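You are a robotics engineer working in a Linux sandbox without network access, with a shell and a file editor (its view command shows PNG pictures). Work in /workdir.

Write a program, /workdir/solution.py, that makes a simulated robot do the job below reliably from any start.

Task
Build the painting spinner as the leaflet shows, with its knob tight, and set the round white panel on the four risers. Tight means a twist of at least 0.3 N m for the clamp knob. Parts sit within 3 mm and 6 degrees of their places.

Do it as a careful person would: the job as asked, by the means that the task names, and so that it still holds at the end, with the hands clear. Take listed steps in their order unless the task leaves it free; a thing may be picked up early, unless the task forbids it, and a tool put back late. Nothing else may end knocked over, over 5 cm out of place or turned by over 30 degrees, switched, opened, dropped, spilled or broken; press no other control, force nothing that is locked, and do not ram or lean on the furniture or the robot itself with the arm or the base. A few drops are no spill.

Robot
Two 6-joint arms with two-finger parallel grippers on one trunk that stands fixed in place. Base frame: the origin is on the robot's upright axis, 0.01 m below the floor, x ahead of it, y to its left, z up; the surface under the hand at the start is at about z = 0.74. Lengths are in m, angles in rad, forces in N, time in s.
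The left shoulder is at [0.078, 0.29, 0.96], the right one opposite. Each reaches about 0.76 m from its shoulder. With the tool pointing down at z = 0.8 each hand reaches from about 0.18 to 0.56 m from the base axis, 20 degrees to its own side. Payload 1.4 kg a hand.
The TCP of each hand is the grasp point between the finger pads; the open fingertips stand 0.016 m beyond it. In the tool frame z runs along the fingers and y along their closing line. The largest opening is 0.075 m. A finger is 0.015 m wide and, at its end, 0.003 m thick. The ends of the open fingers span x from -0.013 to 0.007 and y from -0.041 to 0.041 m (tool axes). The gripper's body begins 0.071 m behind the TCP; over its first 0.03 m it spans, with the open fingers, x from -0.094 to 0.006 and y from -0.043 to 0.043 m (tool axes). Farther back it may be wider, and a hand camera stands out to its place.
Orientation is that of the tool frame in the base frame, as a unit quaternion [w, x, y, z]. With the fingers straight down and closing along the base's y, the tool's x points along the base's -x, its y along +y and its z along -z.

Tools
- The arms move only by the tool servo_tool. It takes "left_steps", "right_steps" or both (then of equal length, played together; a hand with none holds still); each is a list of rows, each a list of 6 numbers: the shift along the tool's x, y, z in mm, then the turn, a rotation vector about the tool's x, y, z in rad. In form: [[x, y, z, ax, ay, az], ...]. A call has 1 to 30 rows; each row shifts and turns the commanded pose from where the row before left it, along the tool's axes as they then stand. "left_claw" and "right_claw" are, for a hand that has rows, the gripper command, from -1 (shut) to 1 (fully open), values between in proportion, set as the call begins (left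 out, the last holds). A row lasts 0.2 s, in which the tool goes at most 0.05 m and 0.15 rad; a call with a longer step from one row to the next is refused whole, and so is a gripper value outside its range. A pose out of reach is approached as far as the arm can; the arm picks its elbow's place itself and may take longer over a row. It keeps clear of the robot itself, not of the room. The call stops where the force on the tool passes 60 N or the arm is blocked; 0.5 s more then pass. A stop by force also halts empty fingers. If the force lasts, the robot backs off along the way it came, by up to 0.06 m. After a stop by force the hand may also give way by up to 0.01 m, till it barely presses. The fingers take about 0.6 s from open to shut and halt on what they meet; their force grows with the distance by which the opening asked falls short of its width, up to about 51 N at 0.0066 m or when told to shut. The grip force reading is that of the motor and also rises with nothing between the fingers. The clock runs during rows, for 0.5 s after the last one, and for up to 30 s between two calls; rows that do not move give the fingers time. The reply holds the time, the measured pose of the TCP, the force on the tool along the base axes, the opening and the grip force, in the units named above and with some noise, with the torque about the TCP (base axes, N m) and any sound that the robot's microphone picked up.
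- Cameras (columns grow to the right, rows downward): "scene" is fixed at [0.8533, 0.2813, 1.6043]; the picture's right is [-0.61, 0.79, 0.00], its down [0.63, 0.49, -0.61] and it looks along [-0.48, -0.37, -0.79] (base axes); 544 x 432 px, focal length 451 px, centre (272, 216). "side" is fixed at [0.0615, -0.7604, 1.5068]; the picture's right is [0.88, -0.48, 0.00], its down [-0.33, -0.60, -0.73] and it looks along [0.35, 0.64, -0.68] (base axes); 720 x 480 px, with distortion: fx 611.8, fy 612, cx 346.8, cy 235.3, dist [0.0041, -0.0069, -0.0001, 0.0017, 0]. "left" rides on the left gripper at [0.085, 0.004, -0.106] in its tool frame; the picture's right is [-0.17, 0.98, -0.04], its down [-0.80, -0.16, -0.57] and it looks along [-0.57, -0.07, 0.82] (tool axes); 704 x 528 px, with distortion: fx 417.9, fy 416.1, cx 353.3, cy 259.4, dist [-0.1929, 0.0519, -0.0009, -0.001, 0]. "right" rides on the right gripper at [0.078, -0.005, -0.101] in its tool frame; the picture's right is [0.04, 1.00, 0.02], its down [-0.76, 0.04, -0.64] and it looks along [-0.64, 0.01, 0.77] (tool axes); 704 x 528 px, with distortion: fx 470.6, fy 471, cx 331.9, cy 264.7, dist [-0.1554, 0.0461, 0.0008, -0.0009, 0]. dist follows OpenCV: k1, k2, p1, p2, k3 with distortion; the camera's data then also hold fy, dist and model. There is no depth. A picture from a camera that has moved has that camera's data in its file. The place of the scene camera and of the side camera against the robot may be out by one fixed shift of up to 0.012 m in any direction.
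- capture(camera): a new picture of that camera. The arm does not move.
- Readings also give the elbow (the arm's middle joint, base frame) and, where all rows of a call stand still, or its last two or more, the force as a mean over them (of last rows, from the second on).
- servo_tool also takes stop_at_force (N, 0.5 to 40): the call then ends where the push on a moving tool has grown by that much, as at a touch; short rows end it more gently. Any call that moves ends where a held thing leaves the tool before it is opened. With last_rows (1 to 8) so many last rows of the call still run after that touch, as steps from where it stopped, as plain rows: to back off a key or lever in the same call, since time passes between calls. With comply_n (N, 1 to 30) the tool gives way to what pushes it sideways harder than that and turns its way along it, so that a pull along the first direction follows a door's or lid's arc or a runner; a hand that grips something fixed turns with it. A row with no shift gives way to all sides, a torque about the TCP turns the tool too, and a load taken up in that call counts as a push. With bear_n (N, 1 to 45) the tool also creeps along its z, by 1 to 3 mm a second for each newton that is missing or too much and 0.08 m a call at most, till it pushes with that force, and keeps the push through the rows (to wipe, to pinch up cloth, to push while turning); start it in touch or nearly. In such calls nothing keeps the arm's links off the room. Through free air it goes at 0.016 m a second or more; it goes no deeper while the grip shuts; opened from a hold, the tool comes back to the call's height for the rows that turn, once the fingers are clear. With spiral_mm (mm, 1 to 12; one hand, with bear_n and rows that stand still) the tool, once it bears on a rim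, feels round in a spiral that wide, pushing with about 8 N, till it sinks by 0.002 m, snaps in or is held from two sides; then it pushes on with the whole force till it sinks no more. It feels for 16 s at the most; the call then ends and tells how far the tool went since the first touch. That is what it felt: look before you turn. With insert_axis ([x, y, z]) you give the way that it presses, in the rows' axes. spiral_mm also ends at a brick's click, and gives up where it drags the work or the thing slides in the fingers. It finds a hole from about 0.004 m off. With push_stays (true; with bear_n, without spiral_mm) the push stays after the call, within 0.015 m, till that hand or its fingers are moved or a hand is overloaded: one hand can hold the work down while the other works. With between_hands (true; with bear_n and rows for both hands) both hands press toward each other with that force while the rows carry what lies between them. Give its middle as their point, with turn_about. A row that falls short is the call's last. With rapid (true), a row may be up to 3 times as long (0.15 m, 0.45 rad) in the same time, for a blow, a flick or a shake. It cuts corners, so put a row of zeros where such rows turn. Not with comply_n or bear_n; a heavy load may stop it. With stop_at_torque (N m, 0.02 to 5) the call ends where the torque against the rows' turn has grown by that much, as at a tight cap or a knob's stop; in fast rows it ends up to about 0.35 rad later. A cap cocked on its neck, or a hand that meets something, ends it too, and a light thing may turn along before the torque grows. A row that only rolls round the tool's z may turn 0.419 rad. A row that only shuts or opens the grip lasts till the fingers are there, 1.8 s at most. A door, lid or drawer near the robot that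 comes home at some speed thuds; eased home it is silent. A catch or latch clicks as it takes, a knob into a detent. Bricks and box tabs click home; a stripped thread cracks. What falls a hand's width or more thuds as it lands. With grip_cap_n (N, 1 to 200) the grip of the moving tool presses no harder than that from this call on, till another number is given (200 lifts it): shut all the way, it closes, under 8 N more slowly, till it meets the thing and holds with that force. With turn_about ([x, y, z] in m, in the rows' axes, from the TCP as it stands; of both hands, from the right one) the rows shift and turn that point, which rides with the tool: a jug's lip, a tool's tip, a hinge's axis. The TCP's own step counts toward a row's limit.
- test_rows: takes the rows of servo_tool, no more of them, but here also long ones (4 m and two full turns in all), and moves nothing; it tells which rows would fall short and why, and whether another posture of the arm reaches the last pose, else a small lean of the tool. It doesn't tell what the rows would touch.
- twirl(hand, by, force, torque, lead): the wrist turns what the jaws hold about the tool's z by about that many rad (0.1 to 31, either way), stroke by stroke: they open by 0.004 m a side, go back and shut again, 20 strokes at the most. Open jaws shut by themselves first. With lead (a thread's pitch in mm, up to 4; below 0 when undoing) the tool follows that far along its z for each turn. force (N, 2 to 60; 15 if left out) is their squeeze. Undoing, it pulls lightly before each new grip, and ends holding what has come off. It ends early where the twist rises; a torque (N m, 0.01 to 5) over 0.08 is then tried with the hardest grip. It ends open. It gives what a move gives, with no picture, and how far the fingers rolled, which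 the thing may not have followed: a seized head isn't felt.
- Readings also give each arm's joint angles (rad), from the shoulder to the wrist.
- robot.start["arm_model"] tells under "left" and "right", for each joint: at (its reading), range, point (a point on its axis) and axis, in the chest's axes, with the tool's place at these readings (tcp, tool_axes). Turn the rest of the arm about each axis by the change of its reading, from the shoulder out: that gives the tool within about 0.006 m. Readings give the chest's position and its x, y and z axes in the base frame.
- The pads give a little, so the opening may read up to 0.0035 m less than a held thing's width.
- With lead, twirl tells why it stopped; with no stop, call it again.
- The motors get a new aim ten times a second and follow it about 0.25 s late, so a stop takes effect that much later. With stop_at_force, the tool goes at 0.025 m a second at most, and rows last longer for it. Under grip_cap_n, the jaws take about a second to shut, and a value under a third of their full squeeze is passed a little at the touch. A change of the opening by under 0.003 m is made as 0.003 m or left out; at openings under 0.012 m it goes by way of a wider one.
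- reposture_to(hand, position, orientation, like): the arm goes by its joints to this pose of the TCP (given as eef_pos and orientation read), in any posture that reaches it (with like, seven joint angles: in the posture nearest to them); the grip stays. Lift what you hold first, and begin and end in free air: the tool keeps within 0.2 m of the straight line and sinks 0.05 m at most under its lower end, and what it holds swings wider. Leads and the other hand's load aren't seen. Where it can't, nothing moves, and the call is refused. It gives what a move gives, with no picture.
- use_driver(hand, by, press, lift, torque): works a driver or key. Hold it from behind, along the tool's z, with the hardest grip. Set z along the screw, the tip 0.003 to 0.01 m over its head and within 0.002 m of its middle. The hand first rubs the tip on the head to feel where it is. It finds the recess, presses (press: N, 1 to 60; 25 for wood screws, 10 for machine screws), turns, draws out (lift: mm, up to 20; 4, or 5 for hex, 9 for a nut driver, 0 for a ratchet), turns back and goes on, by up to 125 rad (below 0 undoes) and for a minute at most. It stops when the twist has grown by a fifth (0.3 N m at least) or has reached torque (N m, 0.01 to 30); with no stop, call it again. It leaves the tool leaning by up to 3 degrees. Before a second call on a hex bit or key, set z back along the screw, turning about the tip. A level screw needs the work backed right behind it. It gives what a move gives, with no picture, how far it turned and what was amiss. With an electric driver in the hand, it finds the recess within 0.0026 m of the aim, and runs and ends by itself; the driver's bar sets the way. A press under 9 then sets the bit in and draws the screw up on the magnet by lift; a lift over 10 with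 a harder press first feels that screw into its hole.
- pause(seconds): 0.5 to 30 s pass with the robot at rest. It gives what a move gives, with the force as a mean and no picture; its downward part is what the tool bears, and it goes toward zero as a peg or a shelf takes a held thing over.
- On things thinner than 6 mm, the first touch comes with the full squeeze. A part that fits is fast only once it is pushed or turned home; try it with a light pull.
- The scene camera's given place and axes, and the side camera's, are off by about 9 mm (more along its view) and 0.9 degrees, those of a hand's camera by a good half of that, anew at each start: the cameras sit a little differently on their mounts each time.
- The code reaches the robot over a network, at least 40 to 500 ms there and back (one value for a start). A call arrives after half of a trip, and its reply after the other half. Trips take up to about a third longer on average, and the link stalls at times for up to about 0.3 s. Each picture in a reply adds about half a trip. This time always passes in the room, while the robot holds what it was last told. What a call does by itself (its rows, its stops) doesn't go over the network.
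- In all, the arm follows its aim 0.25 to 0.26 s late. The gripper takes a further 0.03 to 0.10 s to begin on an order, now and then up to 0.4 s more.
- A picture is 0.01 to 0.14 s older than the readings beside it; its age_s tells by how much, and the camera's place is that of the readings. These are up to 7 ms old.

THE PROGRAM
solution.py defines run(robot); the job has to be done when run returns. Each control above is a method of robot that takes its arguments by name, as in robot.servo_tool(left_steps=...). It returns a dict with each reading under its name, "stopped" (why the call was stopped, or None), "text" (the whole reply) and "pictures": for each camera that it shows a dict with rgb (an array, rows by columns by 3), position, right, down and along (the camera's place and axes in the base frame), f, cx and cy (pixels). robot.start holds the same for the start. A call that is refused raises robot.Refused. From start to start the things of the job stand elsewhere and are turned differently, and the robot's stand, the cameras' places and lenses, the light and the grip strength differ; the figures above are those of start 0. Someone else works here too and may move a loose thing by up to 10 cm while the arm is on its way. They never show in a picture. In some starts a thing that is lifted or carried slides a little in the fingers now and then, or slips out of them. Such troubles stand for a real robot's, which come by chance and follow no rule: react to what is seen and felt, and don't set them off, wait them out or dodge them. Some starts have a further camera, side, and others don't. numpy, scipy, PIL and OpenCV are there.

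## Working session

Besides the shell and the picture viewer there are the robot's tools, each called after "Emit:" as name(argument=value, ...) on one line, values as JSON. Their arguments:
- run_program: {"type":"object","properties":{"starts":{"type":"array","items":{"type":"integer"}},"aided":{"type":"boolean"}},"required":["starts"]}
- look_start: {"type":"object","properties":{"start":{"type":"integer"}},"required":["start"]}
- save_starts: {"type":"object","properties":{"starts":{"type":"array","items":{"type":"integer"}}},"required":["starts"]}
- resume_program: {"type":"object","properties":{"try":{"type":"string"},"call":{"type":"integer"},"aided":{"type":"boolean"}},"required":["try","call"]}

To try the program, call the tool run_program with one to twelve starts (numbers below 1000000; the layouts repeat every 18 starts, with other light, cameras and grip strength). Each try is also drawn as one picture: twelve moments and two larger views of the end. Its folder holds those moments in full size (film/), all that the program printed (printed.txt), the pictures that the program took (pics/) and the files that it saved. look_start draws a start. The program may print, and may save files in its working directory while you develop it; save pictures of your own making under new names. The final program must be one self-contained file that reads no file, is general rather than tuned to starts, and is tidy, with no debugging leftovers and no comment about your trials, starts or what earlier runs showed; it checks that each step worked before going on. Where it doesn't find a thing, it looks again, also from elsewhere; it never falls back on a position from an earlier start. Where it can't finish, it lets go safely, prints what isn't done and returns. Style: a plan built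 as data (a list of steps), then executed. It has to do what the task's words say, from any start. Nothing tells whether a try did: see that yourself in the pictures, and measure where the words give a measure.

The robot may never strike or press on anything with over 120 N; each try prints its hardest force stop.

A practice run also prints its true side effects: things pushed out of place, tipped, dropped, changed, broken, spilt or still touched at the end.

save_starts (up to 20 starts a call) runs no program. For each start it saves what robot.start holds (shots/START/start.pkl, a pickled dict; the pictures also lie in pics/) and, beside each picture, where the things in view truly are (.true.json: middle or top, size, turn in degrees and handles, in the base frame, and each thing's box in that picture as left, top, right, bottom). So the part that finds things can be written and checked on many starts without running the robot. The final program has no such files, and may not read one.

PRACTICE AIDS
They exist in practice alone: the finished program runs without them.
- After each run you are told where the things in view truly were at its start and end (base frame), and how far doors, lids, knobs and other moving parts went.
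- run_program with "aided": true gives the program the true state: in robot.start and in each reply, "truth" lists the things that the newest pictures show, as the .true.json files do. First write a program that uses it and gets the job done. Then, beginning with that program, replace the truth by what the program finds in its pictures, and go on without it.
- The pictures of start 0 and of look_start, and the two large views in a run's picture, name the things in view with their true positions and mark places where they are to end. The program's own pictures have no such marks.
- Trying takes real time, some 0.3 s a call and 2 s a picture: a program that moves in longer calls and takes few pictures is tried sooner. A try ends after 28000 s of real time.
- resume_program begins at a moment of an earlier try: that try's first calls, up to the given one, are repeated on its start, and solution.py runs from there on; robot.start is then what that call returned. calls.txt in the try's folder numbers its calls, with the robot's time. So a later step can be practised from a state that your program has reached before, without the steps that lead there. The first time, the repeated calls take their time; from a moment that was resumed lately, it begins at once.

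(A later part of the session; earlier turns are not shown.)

View /tmp/a.png

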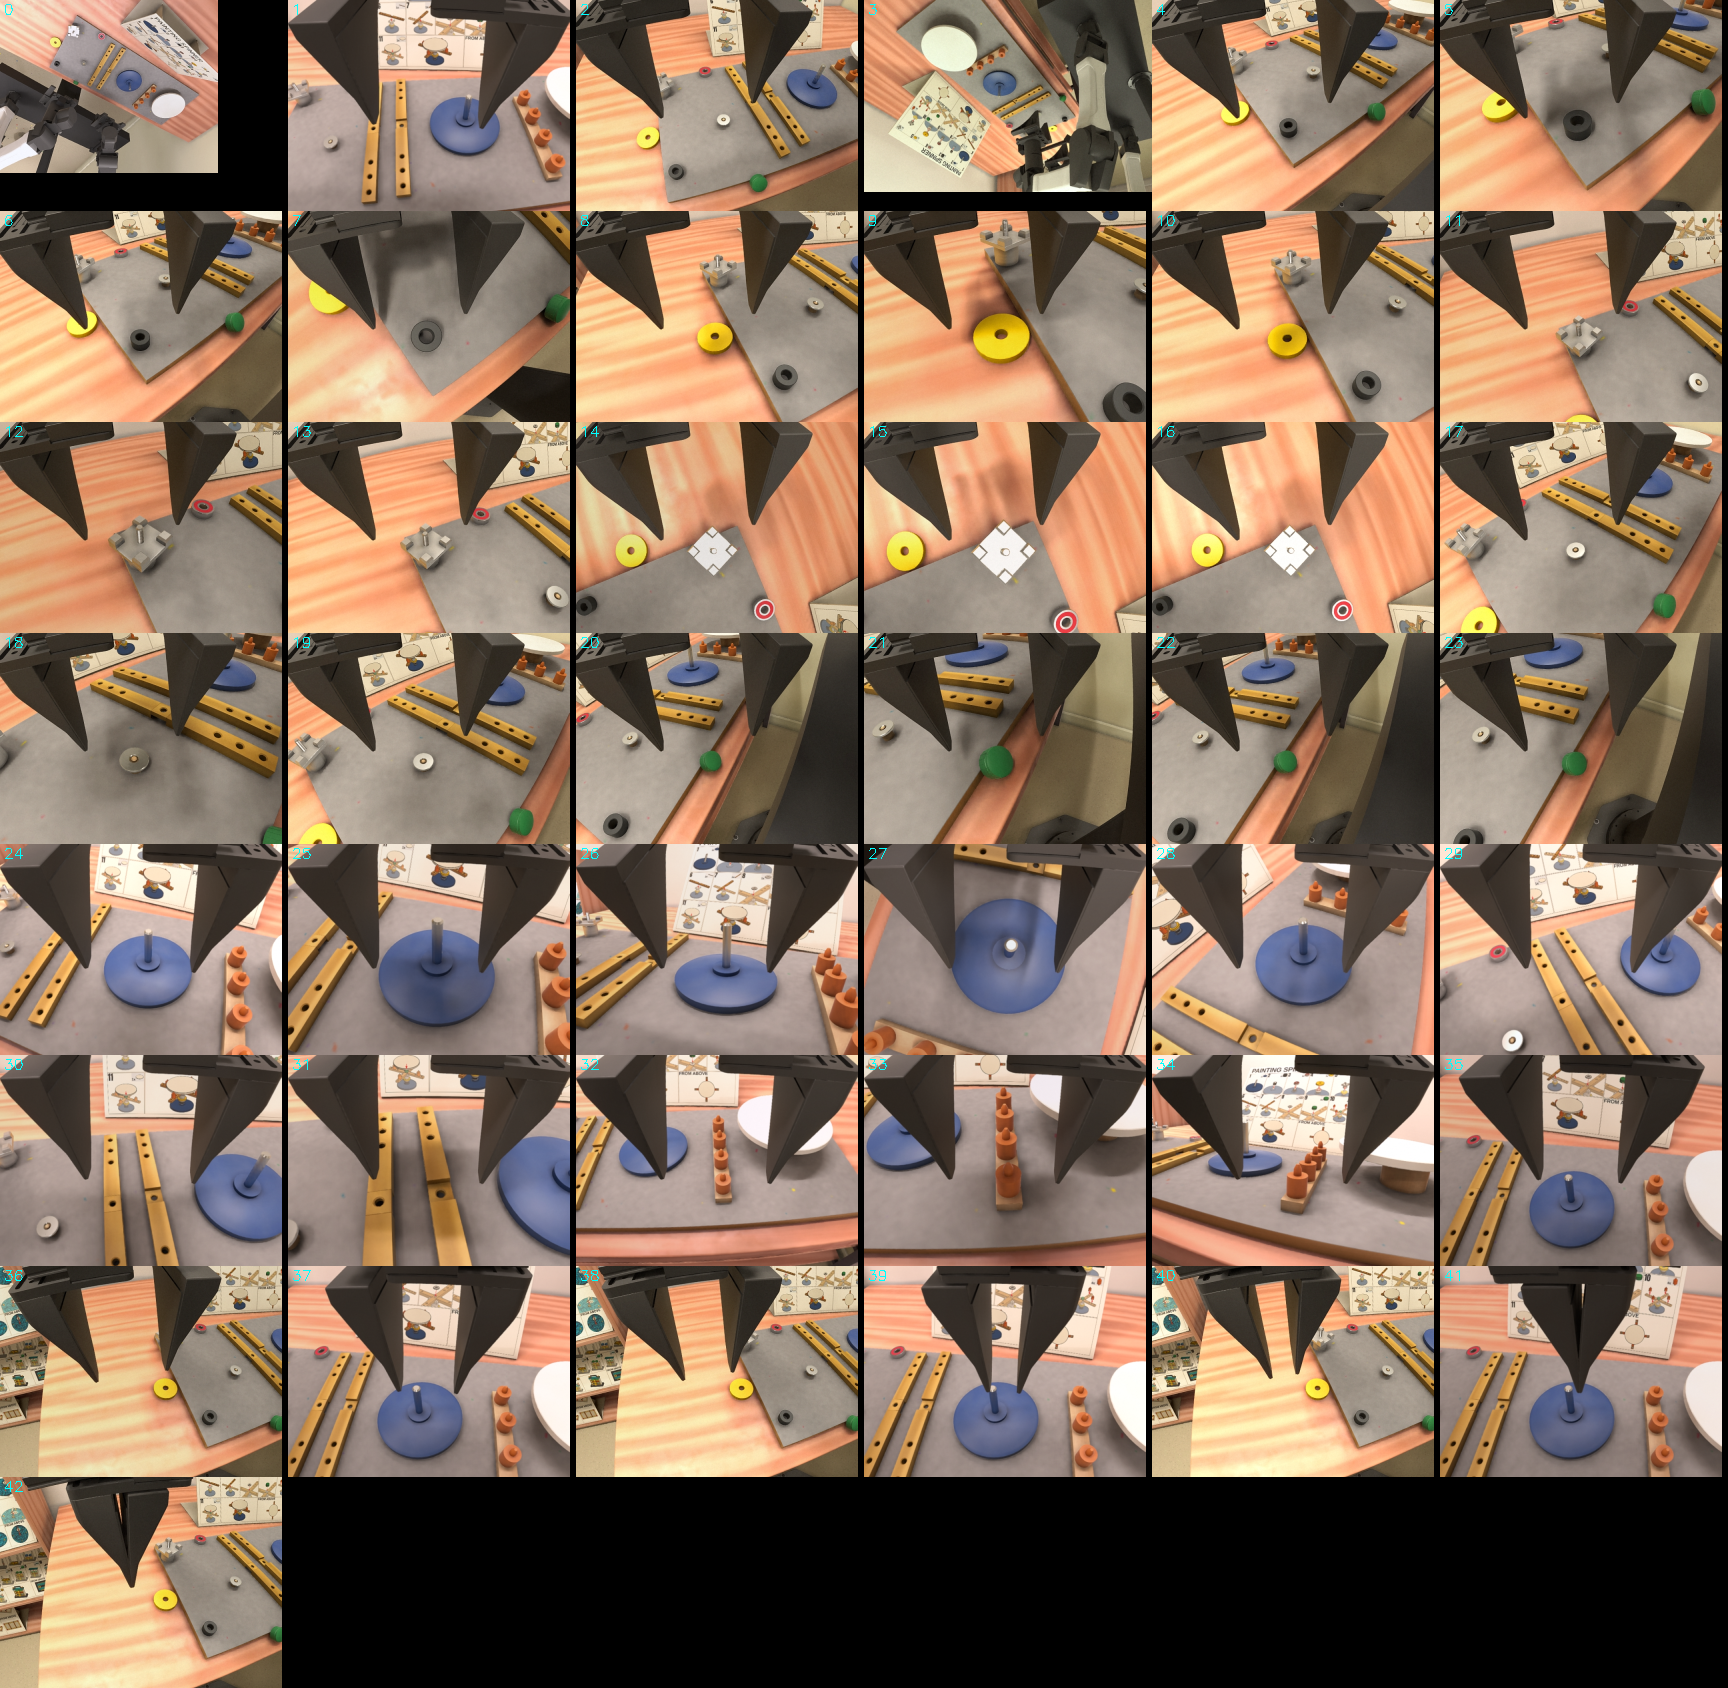

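View /tmp/b.png

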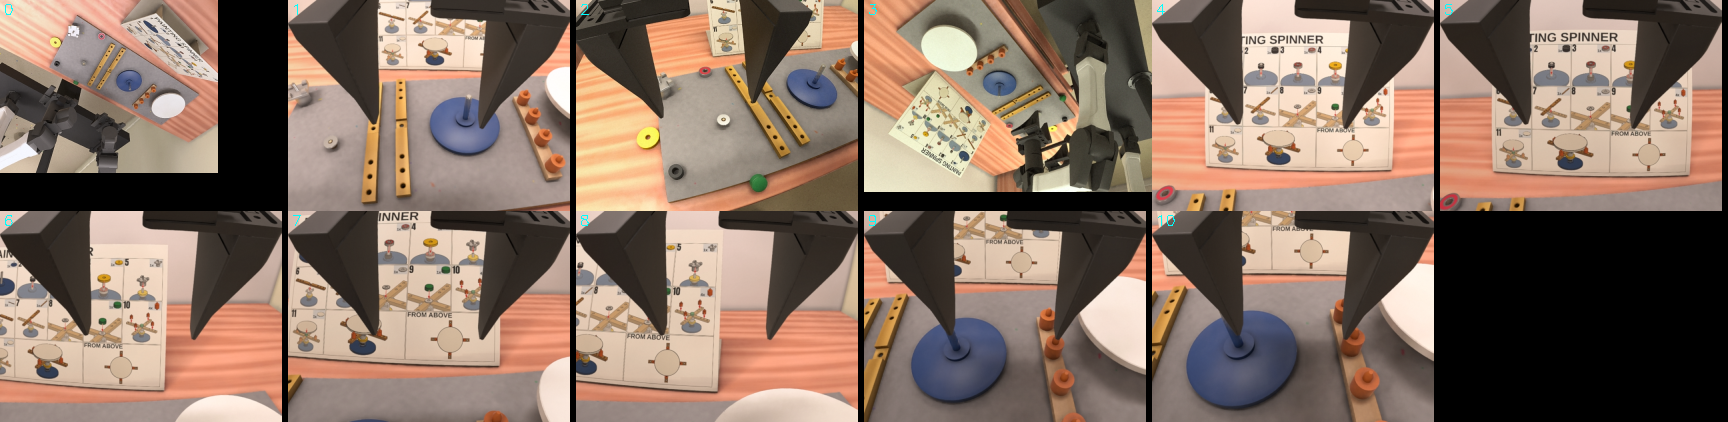

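```bash
cd /workdir; head -22 runs/005_start0/printed.txt; head -18 runs/005_start4/printed.txt; head -18 runs/005_start9/printed.txt; sed -n 1,30p runs/003_start0/solution.py; python - <<'E'
import pickle
L=pickle.load(open('/workdir/runs/003_start0/log.pkl','rb'))
for n,k,r in L[1:3]: print(n,[a for a in r], r['text'][:900])
E
```

```text
[-0.  -0.3  0.3  0.   0.  -0. ] 0.6047686169450329
go      t4.2 dq [-570  -14  184 -432   -4 -566] lag [  0   1  -1  -7  -2 -10] err [-1.8  0.5  0. ] 
down30  t6.1 dq [   0   24   90 -114    0    0] lag [  2   0   9 -13  -2  -2] err [-0.3 -1.1  2.1] 
wait    t7.6 dq [0 0 0 0 0 0] lag [  2   0   9 -13  -2  -2] err [-0.3 -1.1  2.1] 
down3   t8.6 dq [  0   3   8 -11   0   0] lag [  0  -2  11 -12  -2  -2] err [ 0.4 -0.3  1.8] 
down3   t9.7 dq [  0   3   8 -11   0   0] lag [  0  -3   9 -10  -2  -2] err [ 0.2 -0.2  1.3] 
down3   t10.8 dq [  0   3   8 -11   0   0] lag [ -2  -1  10 -13  -2  -3] err [0.4 0.3 2.2] 
x+2     t11.9 dq [ 0  9 -5 -5  0  0] lag [  0   3   6 -12  -2  -2] err [-1.2  0.   2.1] 
down3   t12.9 dq [  0   3   8 -11   0   0] lag [  2   3   4 -11  -2  -2] err [-1.  -0.3  2. ] 
x-2     t14.0 dq [  0  -5  15 -10   0   0] lag [ 2 -1  7 -7 -2 -2] err [-0.  -1.2  1. ] 
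down3   t15.1 dq [  0   4   7 -11   0   0] lag [ 2 -2  5 -7 -2 -3] err [-0.4 -0.7  0.8] 
y+2     t16.2 dq [5 0 0 0 1 5] lag [ 4  0 -1 -7 -1  2] err [-1.9 -1.5  0. ] 
y+2     t17.2 dq [5 0 0 0 1 5] lag [ 2  0  1 -7  1  6] err [-1.8 -0.4 -0.1] 
y+2     t18.3 dq [5 0 0 0 1 5] lag [ 0  1  1 -6  2  6] err [-1.4 -0.3 -0.2] 
y-2     t19.4 dq [-5  0  0  0 -1 -5] lag [-1  0 -1 -7  1  1] err [-1.6  0.9 -0.1] 
y-2     t20.4 dq [-5  0  0  0 -1 -5] lag [-4  0 -1 -7 -1 -5] err [-1.7  1.8 -0.3] 
y-2     t21.5 dq [-5  0  0  0 -1 -5] lag [-2  0  3 -7 -2 -7] err [-0.4  0.7  0.5] 
up      t23.2 dq [  26   15 -104   89    7   25] lag [ 2 -1  4 -2  5  5] err [0.4 0.2 0.7] 
dith    t25.4 dq [0 0 0 0 0 0] lag [ 2 -1  0 -2  2  2] err [-0.6 -0.2  0. ] 
down    t27.1 dq [-26 -15 104 -89  -7 -25] lag [  2  -4   6 -11  -3  -2] err [-0.4 -1.2  0.6] 
dith    t29.2 dq [0 0 0 0 0 0] lag [ 0  3  1 -9  0  2] err [-1.4  0.1  1.4] 
up      t30.8 dq [  26   15 -104   89    7   25] lag [ 2  1  2 -2  5  5] err [ 0.4 -0.4  1. ] 
[ 0.3 -2.4  1.3  0.  -0.  -0. ] 0.6046155744636724
go      t4.3 dq [ 448  220 -181 -300   -9  443] lag [ 1  0  2 -7  0  2] err [-1.3 -0.7  0.2] 
down30  t6.4 dq [   0   24   90 -114    0    0] lag [ 1 -1  3 -7  0  2] err [-0.9 -1.1  0.2] 
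wait    t8.1 dq [0 0 0 0 0 0] lag [ 1 -1  3 -7  0  2] err [-0.9 -1.1  0.2] 
down3   t9.4 dq [  0   3   8 -11   0   0] lag [  2   0   8 -12   0   2] err [-0.2 -1.4  1.3] 
down3   t10.6 dq [  0   3   8 -11   0   0] lag [  2   0  11 -14   0   2] err [-0.  -1.5  2.4] 
down3   t11.9 dq [  0   3   8 -11   0   0] lag [  2  -2  10 -13   0   2] err [ 0.4 -1.4  1.9] 
x+2     t13.3 dq [ 0  9 -5 -5  0  0] lag [  2   1   3 -11   0   2] err [-1.3 -1.6  0.6] 
down3   t14.6 dq [  0   3   8 -11   0   0] lag [ 1 -2  8 -9  0  2] err [ 0.1 -0.7  0.9] 
x-2     t15.8 dq [  0  -5  15 -10   0   0] lag [ -1  -5   7 -12   0   2] err [-0.8 -0.6 -0.1] 
down3   t17.1 dq [  0   4   7 -11   0   0] lag [  1  -3   4 -10   0   2] err [-1.1 -0.6  0.2] 
y+2     t18.4 dq [5 0 0 0 1 5] lag [ 3 -1  2 -8  1  5] err [-1.5 -1.  -0.5] 
y+2     t19.6 dq [5 0 0 0 1 5] lag [ 1 -3  7 -8  1  5] err [-0.3 -0.6  0.2] 
y+2     t20.9 dq [5 0 0 0 1 5] lag [ 2 -3  7 -8  2  6] err [-0.  -0.9  0.5] 
y-2     t22.2 dq [-5  0  0  0 -1 -5] lag [ 1 -3  5 -8  3  3] err [-0.4 -0.5  0.4] 
y-2     t23.6 dq [-5  0  0  0 -1 -5] lag [ 3 -3  4 -8  1 -2] err [-0.8 -1.   0.1] 
y-2     t24.8 dq [-5  0  0  0 -1 -5] lag [ 2 -3  4 -8  0 -2] err [-0.7 -1.1  0. ] 
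up      t26.7 dq [  26   15 -104   89    7   25] lag [ 2  4 -1  2  5  6] err [ 0.6 -0.1  0.9] 
[ 0.3 -2.1  1.7  0.  -0.  -0. ] 0.6049288772329665
go      t4.2 dq [ 581  211  124 -591   -9  575] lag [ 2  1  2 -4  0  5] err [-0.5 -0.4  0.9] 
down30  t6.0 dq [   0   24   90 -114    0    0] lag [-2  3  2 -6  0  2] err [-0.1  0.5  1. ] 
wait    t7.4 dq [0 0 0 0 0 0] lag [-2  3  2 -6  0  2] err [-0.2  0.5  0.9] 
down3   t8.3 dq [  0   3   8 -11   0   0] lag [-2  4  1 -6  0  2] err [-0.9  0.4  0.8] 
down3   t9.3 dq [  0   3   8 -11   0   0] lag [ 0  5  2 -5  0  2] err [-0.3  0.1  1.4] 
down3   t10.3 dq [  0   3   8 -11   0   0] lag [ 0  1  5 -6  0  2] err [0.2 0.3 1.7] 
x+2     t11.3 dq [ 0  9 -5 -5  0  0] lag [ 0  1  0 -4  0  2] err [-1.   0.1  0.5] 
down3   t12.3 dq [  0   3   8 -11   0   0] lag [-2  4  6 -9  0  2] err [-0.3  0.4  2.3] 
x-2     t13.2 dq [  0  -5  15 -10   0   0] lag [-2 -1  4 -5  0  2] err [-0.1  0.5  0.6] 
down3   t14.2 dq [  0   4   7 -11   0   0] lag [-2  3  3 -7  0  2] err [-0.3  0.6  1.2] 
y+2     t15.2 dq [5 0 0 0 1 5] lag [ 2  1  5 -7  1  5] err [-0.4 -0.4  0.9] 
y+2     t16.2 dq [5 0 0 0 1 5] lag [ 1  1  1 -4  1  5] err [-0.8 -0.3  0.3] 
y+2     t17.3 dq [5 0 0 0 1 5] lag [-3  1  4 -4  1  1] err [0.1 1.  0.8] 
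y-2     t18.3 dq [-5  0  0  0 -1 -5] lag [ 1  1  5 -4  1 -2] err [0.3 0.3 1. ] 
y-2     t19.2 dq [-5  0  0  0 -1 -5] lag [-2  1  5 -5 -1 -7] err [0.2 0.8 0.9] 
y-2     t20.2 dq [-5  0  0  0 -1 -5] lag [-3 -1  5 -5 -2 -7] err [0.7 1.2 0.7] 
up      t21.8 dq [  26   15 -104   89    7   25] lag [0 2 2 0 4 4] err [0.7 0.3 1.3] 
import numpy as np, pickle, time, os, cv2
from scipy.spatial.transform import Rotation as Rot
def rq(q): return Rot.from_quat([q[1],q[2],q[3],q[0]]).as_matrix()
def rv(v): return Rot.from_rotvec(v).as_matrix()
def vr(R): return Rot.from_matrix(R).as_rotvec()
DOWN=np.diag([-1.,1,-1])
def down(yaw=0,pitch=0): return rv([0,0,np.radians(yaw)])@rv([0,-np.radians(pitch),0])@DOWN
class X:
    def __init__(s,robot):
        s.r=robot; s.last=robot.start; s.log=[('start',None,robot.start)]
        s.cmd={h:s.pose(h) for h in('left','right')}
    def pose(s,h): return np.array(s.last[h+'_eef_pos']),rq(s.last[h+'_orientation'])
    def call(s,name,**k):
        t=time.time(); r=getattr(s.r,name)(**k); s.dt=time.time()-t
        if 'left_eef_pos' in r: s.last=r
        s.log.append((name,k,r)); return r
    def rows(s,a,b,step=.04,n=None):
        d=vr(a[1].T@b[1])
        n=n or max(1,int(np.ceil(max(np.linalg.norm(b[0]-a[0])/step,np.linalg.norm(d)/.13))))
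        out=[]
        for i in range(n):
            R=a[1]@rv(d*i/n)
            out.append([float(x) for x in np.r_[R.T@(b[0]-a[0])/n*1000,d/n]])
        return out
    def go(s,h,p,R=None,claw=None,step=.04,hold=0,**k):
        R=s.cmd[h][1] if R is None else R
        p=np.array(p,float)
        rows=s.rows(s.cmd[h],(p,R),step)+[[0]*6]*hold
        k[h+'_steps']=rows
        if claw is not None: k[h+'_claw']=claw
servo_tool ['stopped', 'text', 'time_s', 'left_eef_pos', 'left_orientation', 'left_ft_force', 'left_mean force', 'left_moment', 'left_width', 'left_grasp_force', 'left_joint angles', 'left_elbow', 'right_eef_pos', 'right_orientation', 'right_ft_force', 'right_mean force', 'right_moment', 'right_width', 'right_grasp_force', 'right_joint angles', 'right_elbow', "left joints allow a turn about the tool's z of", 'chest position', 'chest axes', 'truth', 'pictures'] time_s: 1.2
left_eef_pos: [0.3006, 0.1454, 0.9745]
left_orientation: [0.001, 0.003, 1.0, 0.001]
left_ft_force: [-0.3, 0.2, -0.6]
left_mean force: [-0.64, 0.14, -0.33]
left_moment: [0.03, -0.03, 0.01]
left_width: 0.0749
left_grasp_force: 0.0
left_joint angles: [0.499, 0.197, 0.0, 1.63, 1.314, 1.573, 0.494]
left_elbow: [0.1228, 0.266, 1.2191]
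right_eef_pos: [0.3166, -0.1081, 0.9748]
right_orientation: [0.002, -0.003, 1.0, -0.002]
right_ft_force: [0.5, 0.0, 0.6]
right_mean force: [-0.42, -0.27, -0.07]
right_moment: [0.01, -0.02, -0.02]
right_width: 0.0749
right_grasp_force: 0.0
right_joint angles: [0.571, 0.325, 0.0, 1.466, 1.349, 1.576, 0.565]
right_elbow: [0.148, -0.2439, 1.21]
left joints allow a turn about the tool's z of: [2.618, -1.571]
chest position: [0.0, -0.0, 0.9601]
chest axes: [[1.0, 0.0, 0.0], [0.0, 1.0, 0.0], [0.0, 0.0, 1.0]]
servo_tool ['stopped', 'text', 'time_s', 'left_eef_pos', 'left_orientation', 'left_ft_force', 'left_moment', 'left_width', 'left_grasp_force', 'left_joint angles', 'left_elbow', 'right_eef_pos', 'right_orientation', 'right_ft_force', 'right_moment', 'right_width', 'right_grasp_force', 'right_joint angles', 'right_elbow', "left joints allow a turn about the tool's z of", 'chest position', 'chest axes', 'truth', 'pictures'] time_s: 2.9
left_eef_pos: [0.2641, 0.2355, 0.8803]
left_orientation: [0.041, 0.169, 0.985, -0.006]
left_ft_force: [-0.1, 0.1, -0.1]
left_moment: [0.01, -0.01, 0.0]
left_width: 0.0749
left_grasp_force: 0.0
left_joint angles: [0.311, -0.051, 0.0, 2.271, 0.838, 1.569, -0.03]
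left_elbow: [0.066, 0.298, 1.2239]
right_eef_pos: [0.3166, -0.1081, 0.9748]
right_orientation: [0.002, -0.003, 1.0, -0.002]
right_ft_force: [0.4, -0.1, -0.2]
right_moment: [-0.02, -0.01, 0.0]
right_width: 0.0749
right_grasp_force: 0.0
right_joint angles: [0.571, 0.325, 0.0, 1.466, 1.349, 1.576, 0.565]
right_elbow: [0.148, -0.2439, 1.21]
left joints allow a turn about the tool's z of: [2.094, -2.269]
chest position: [0.0, -0.0, 0.9601]
chest axes: [[1.0, 0.0, 0.0], [0.0, 1.0, 0.0], [0.0, 0.0, 1.0]]
```

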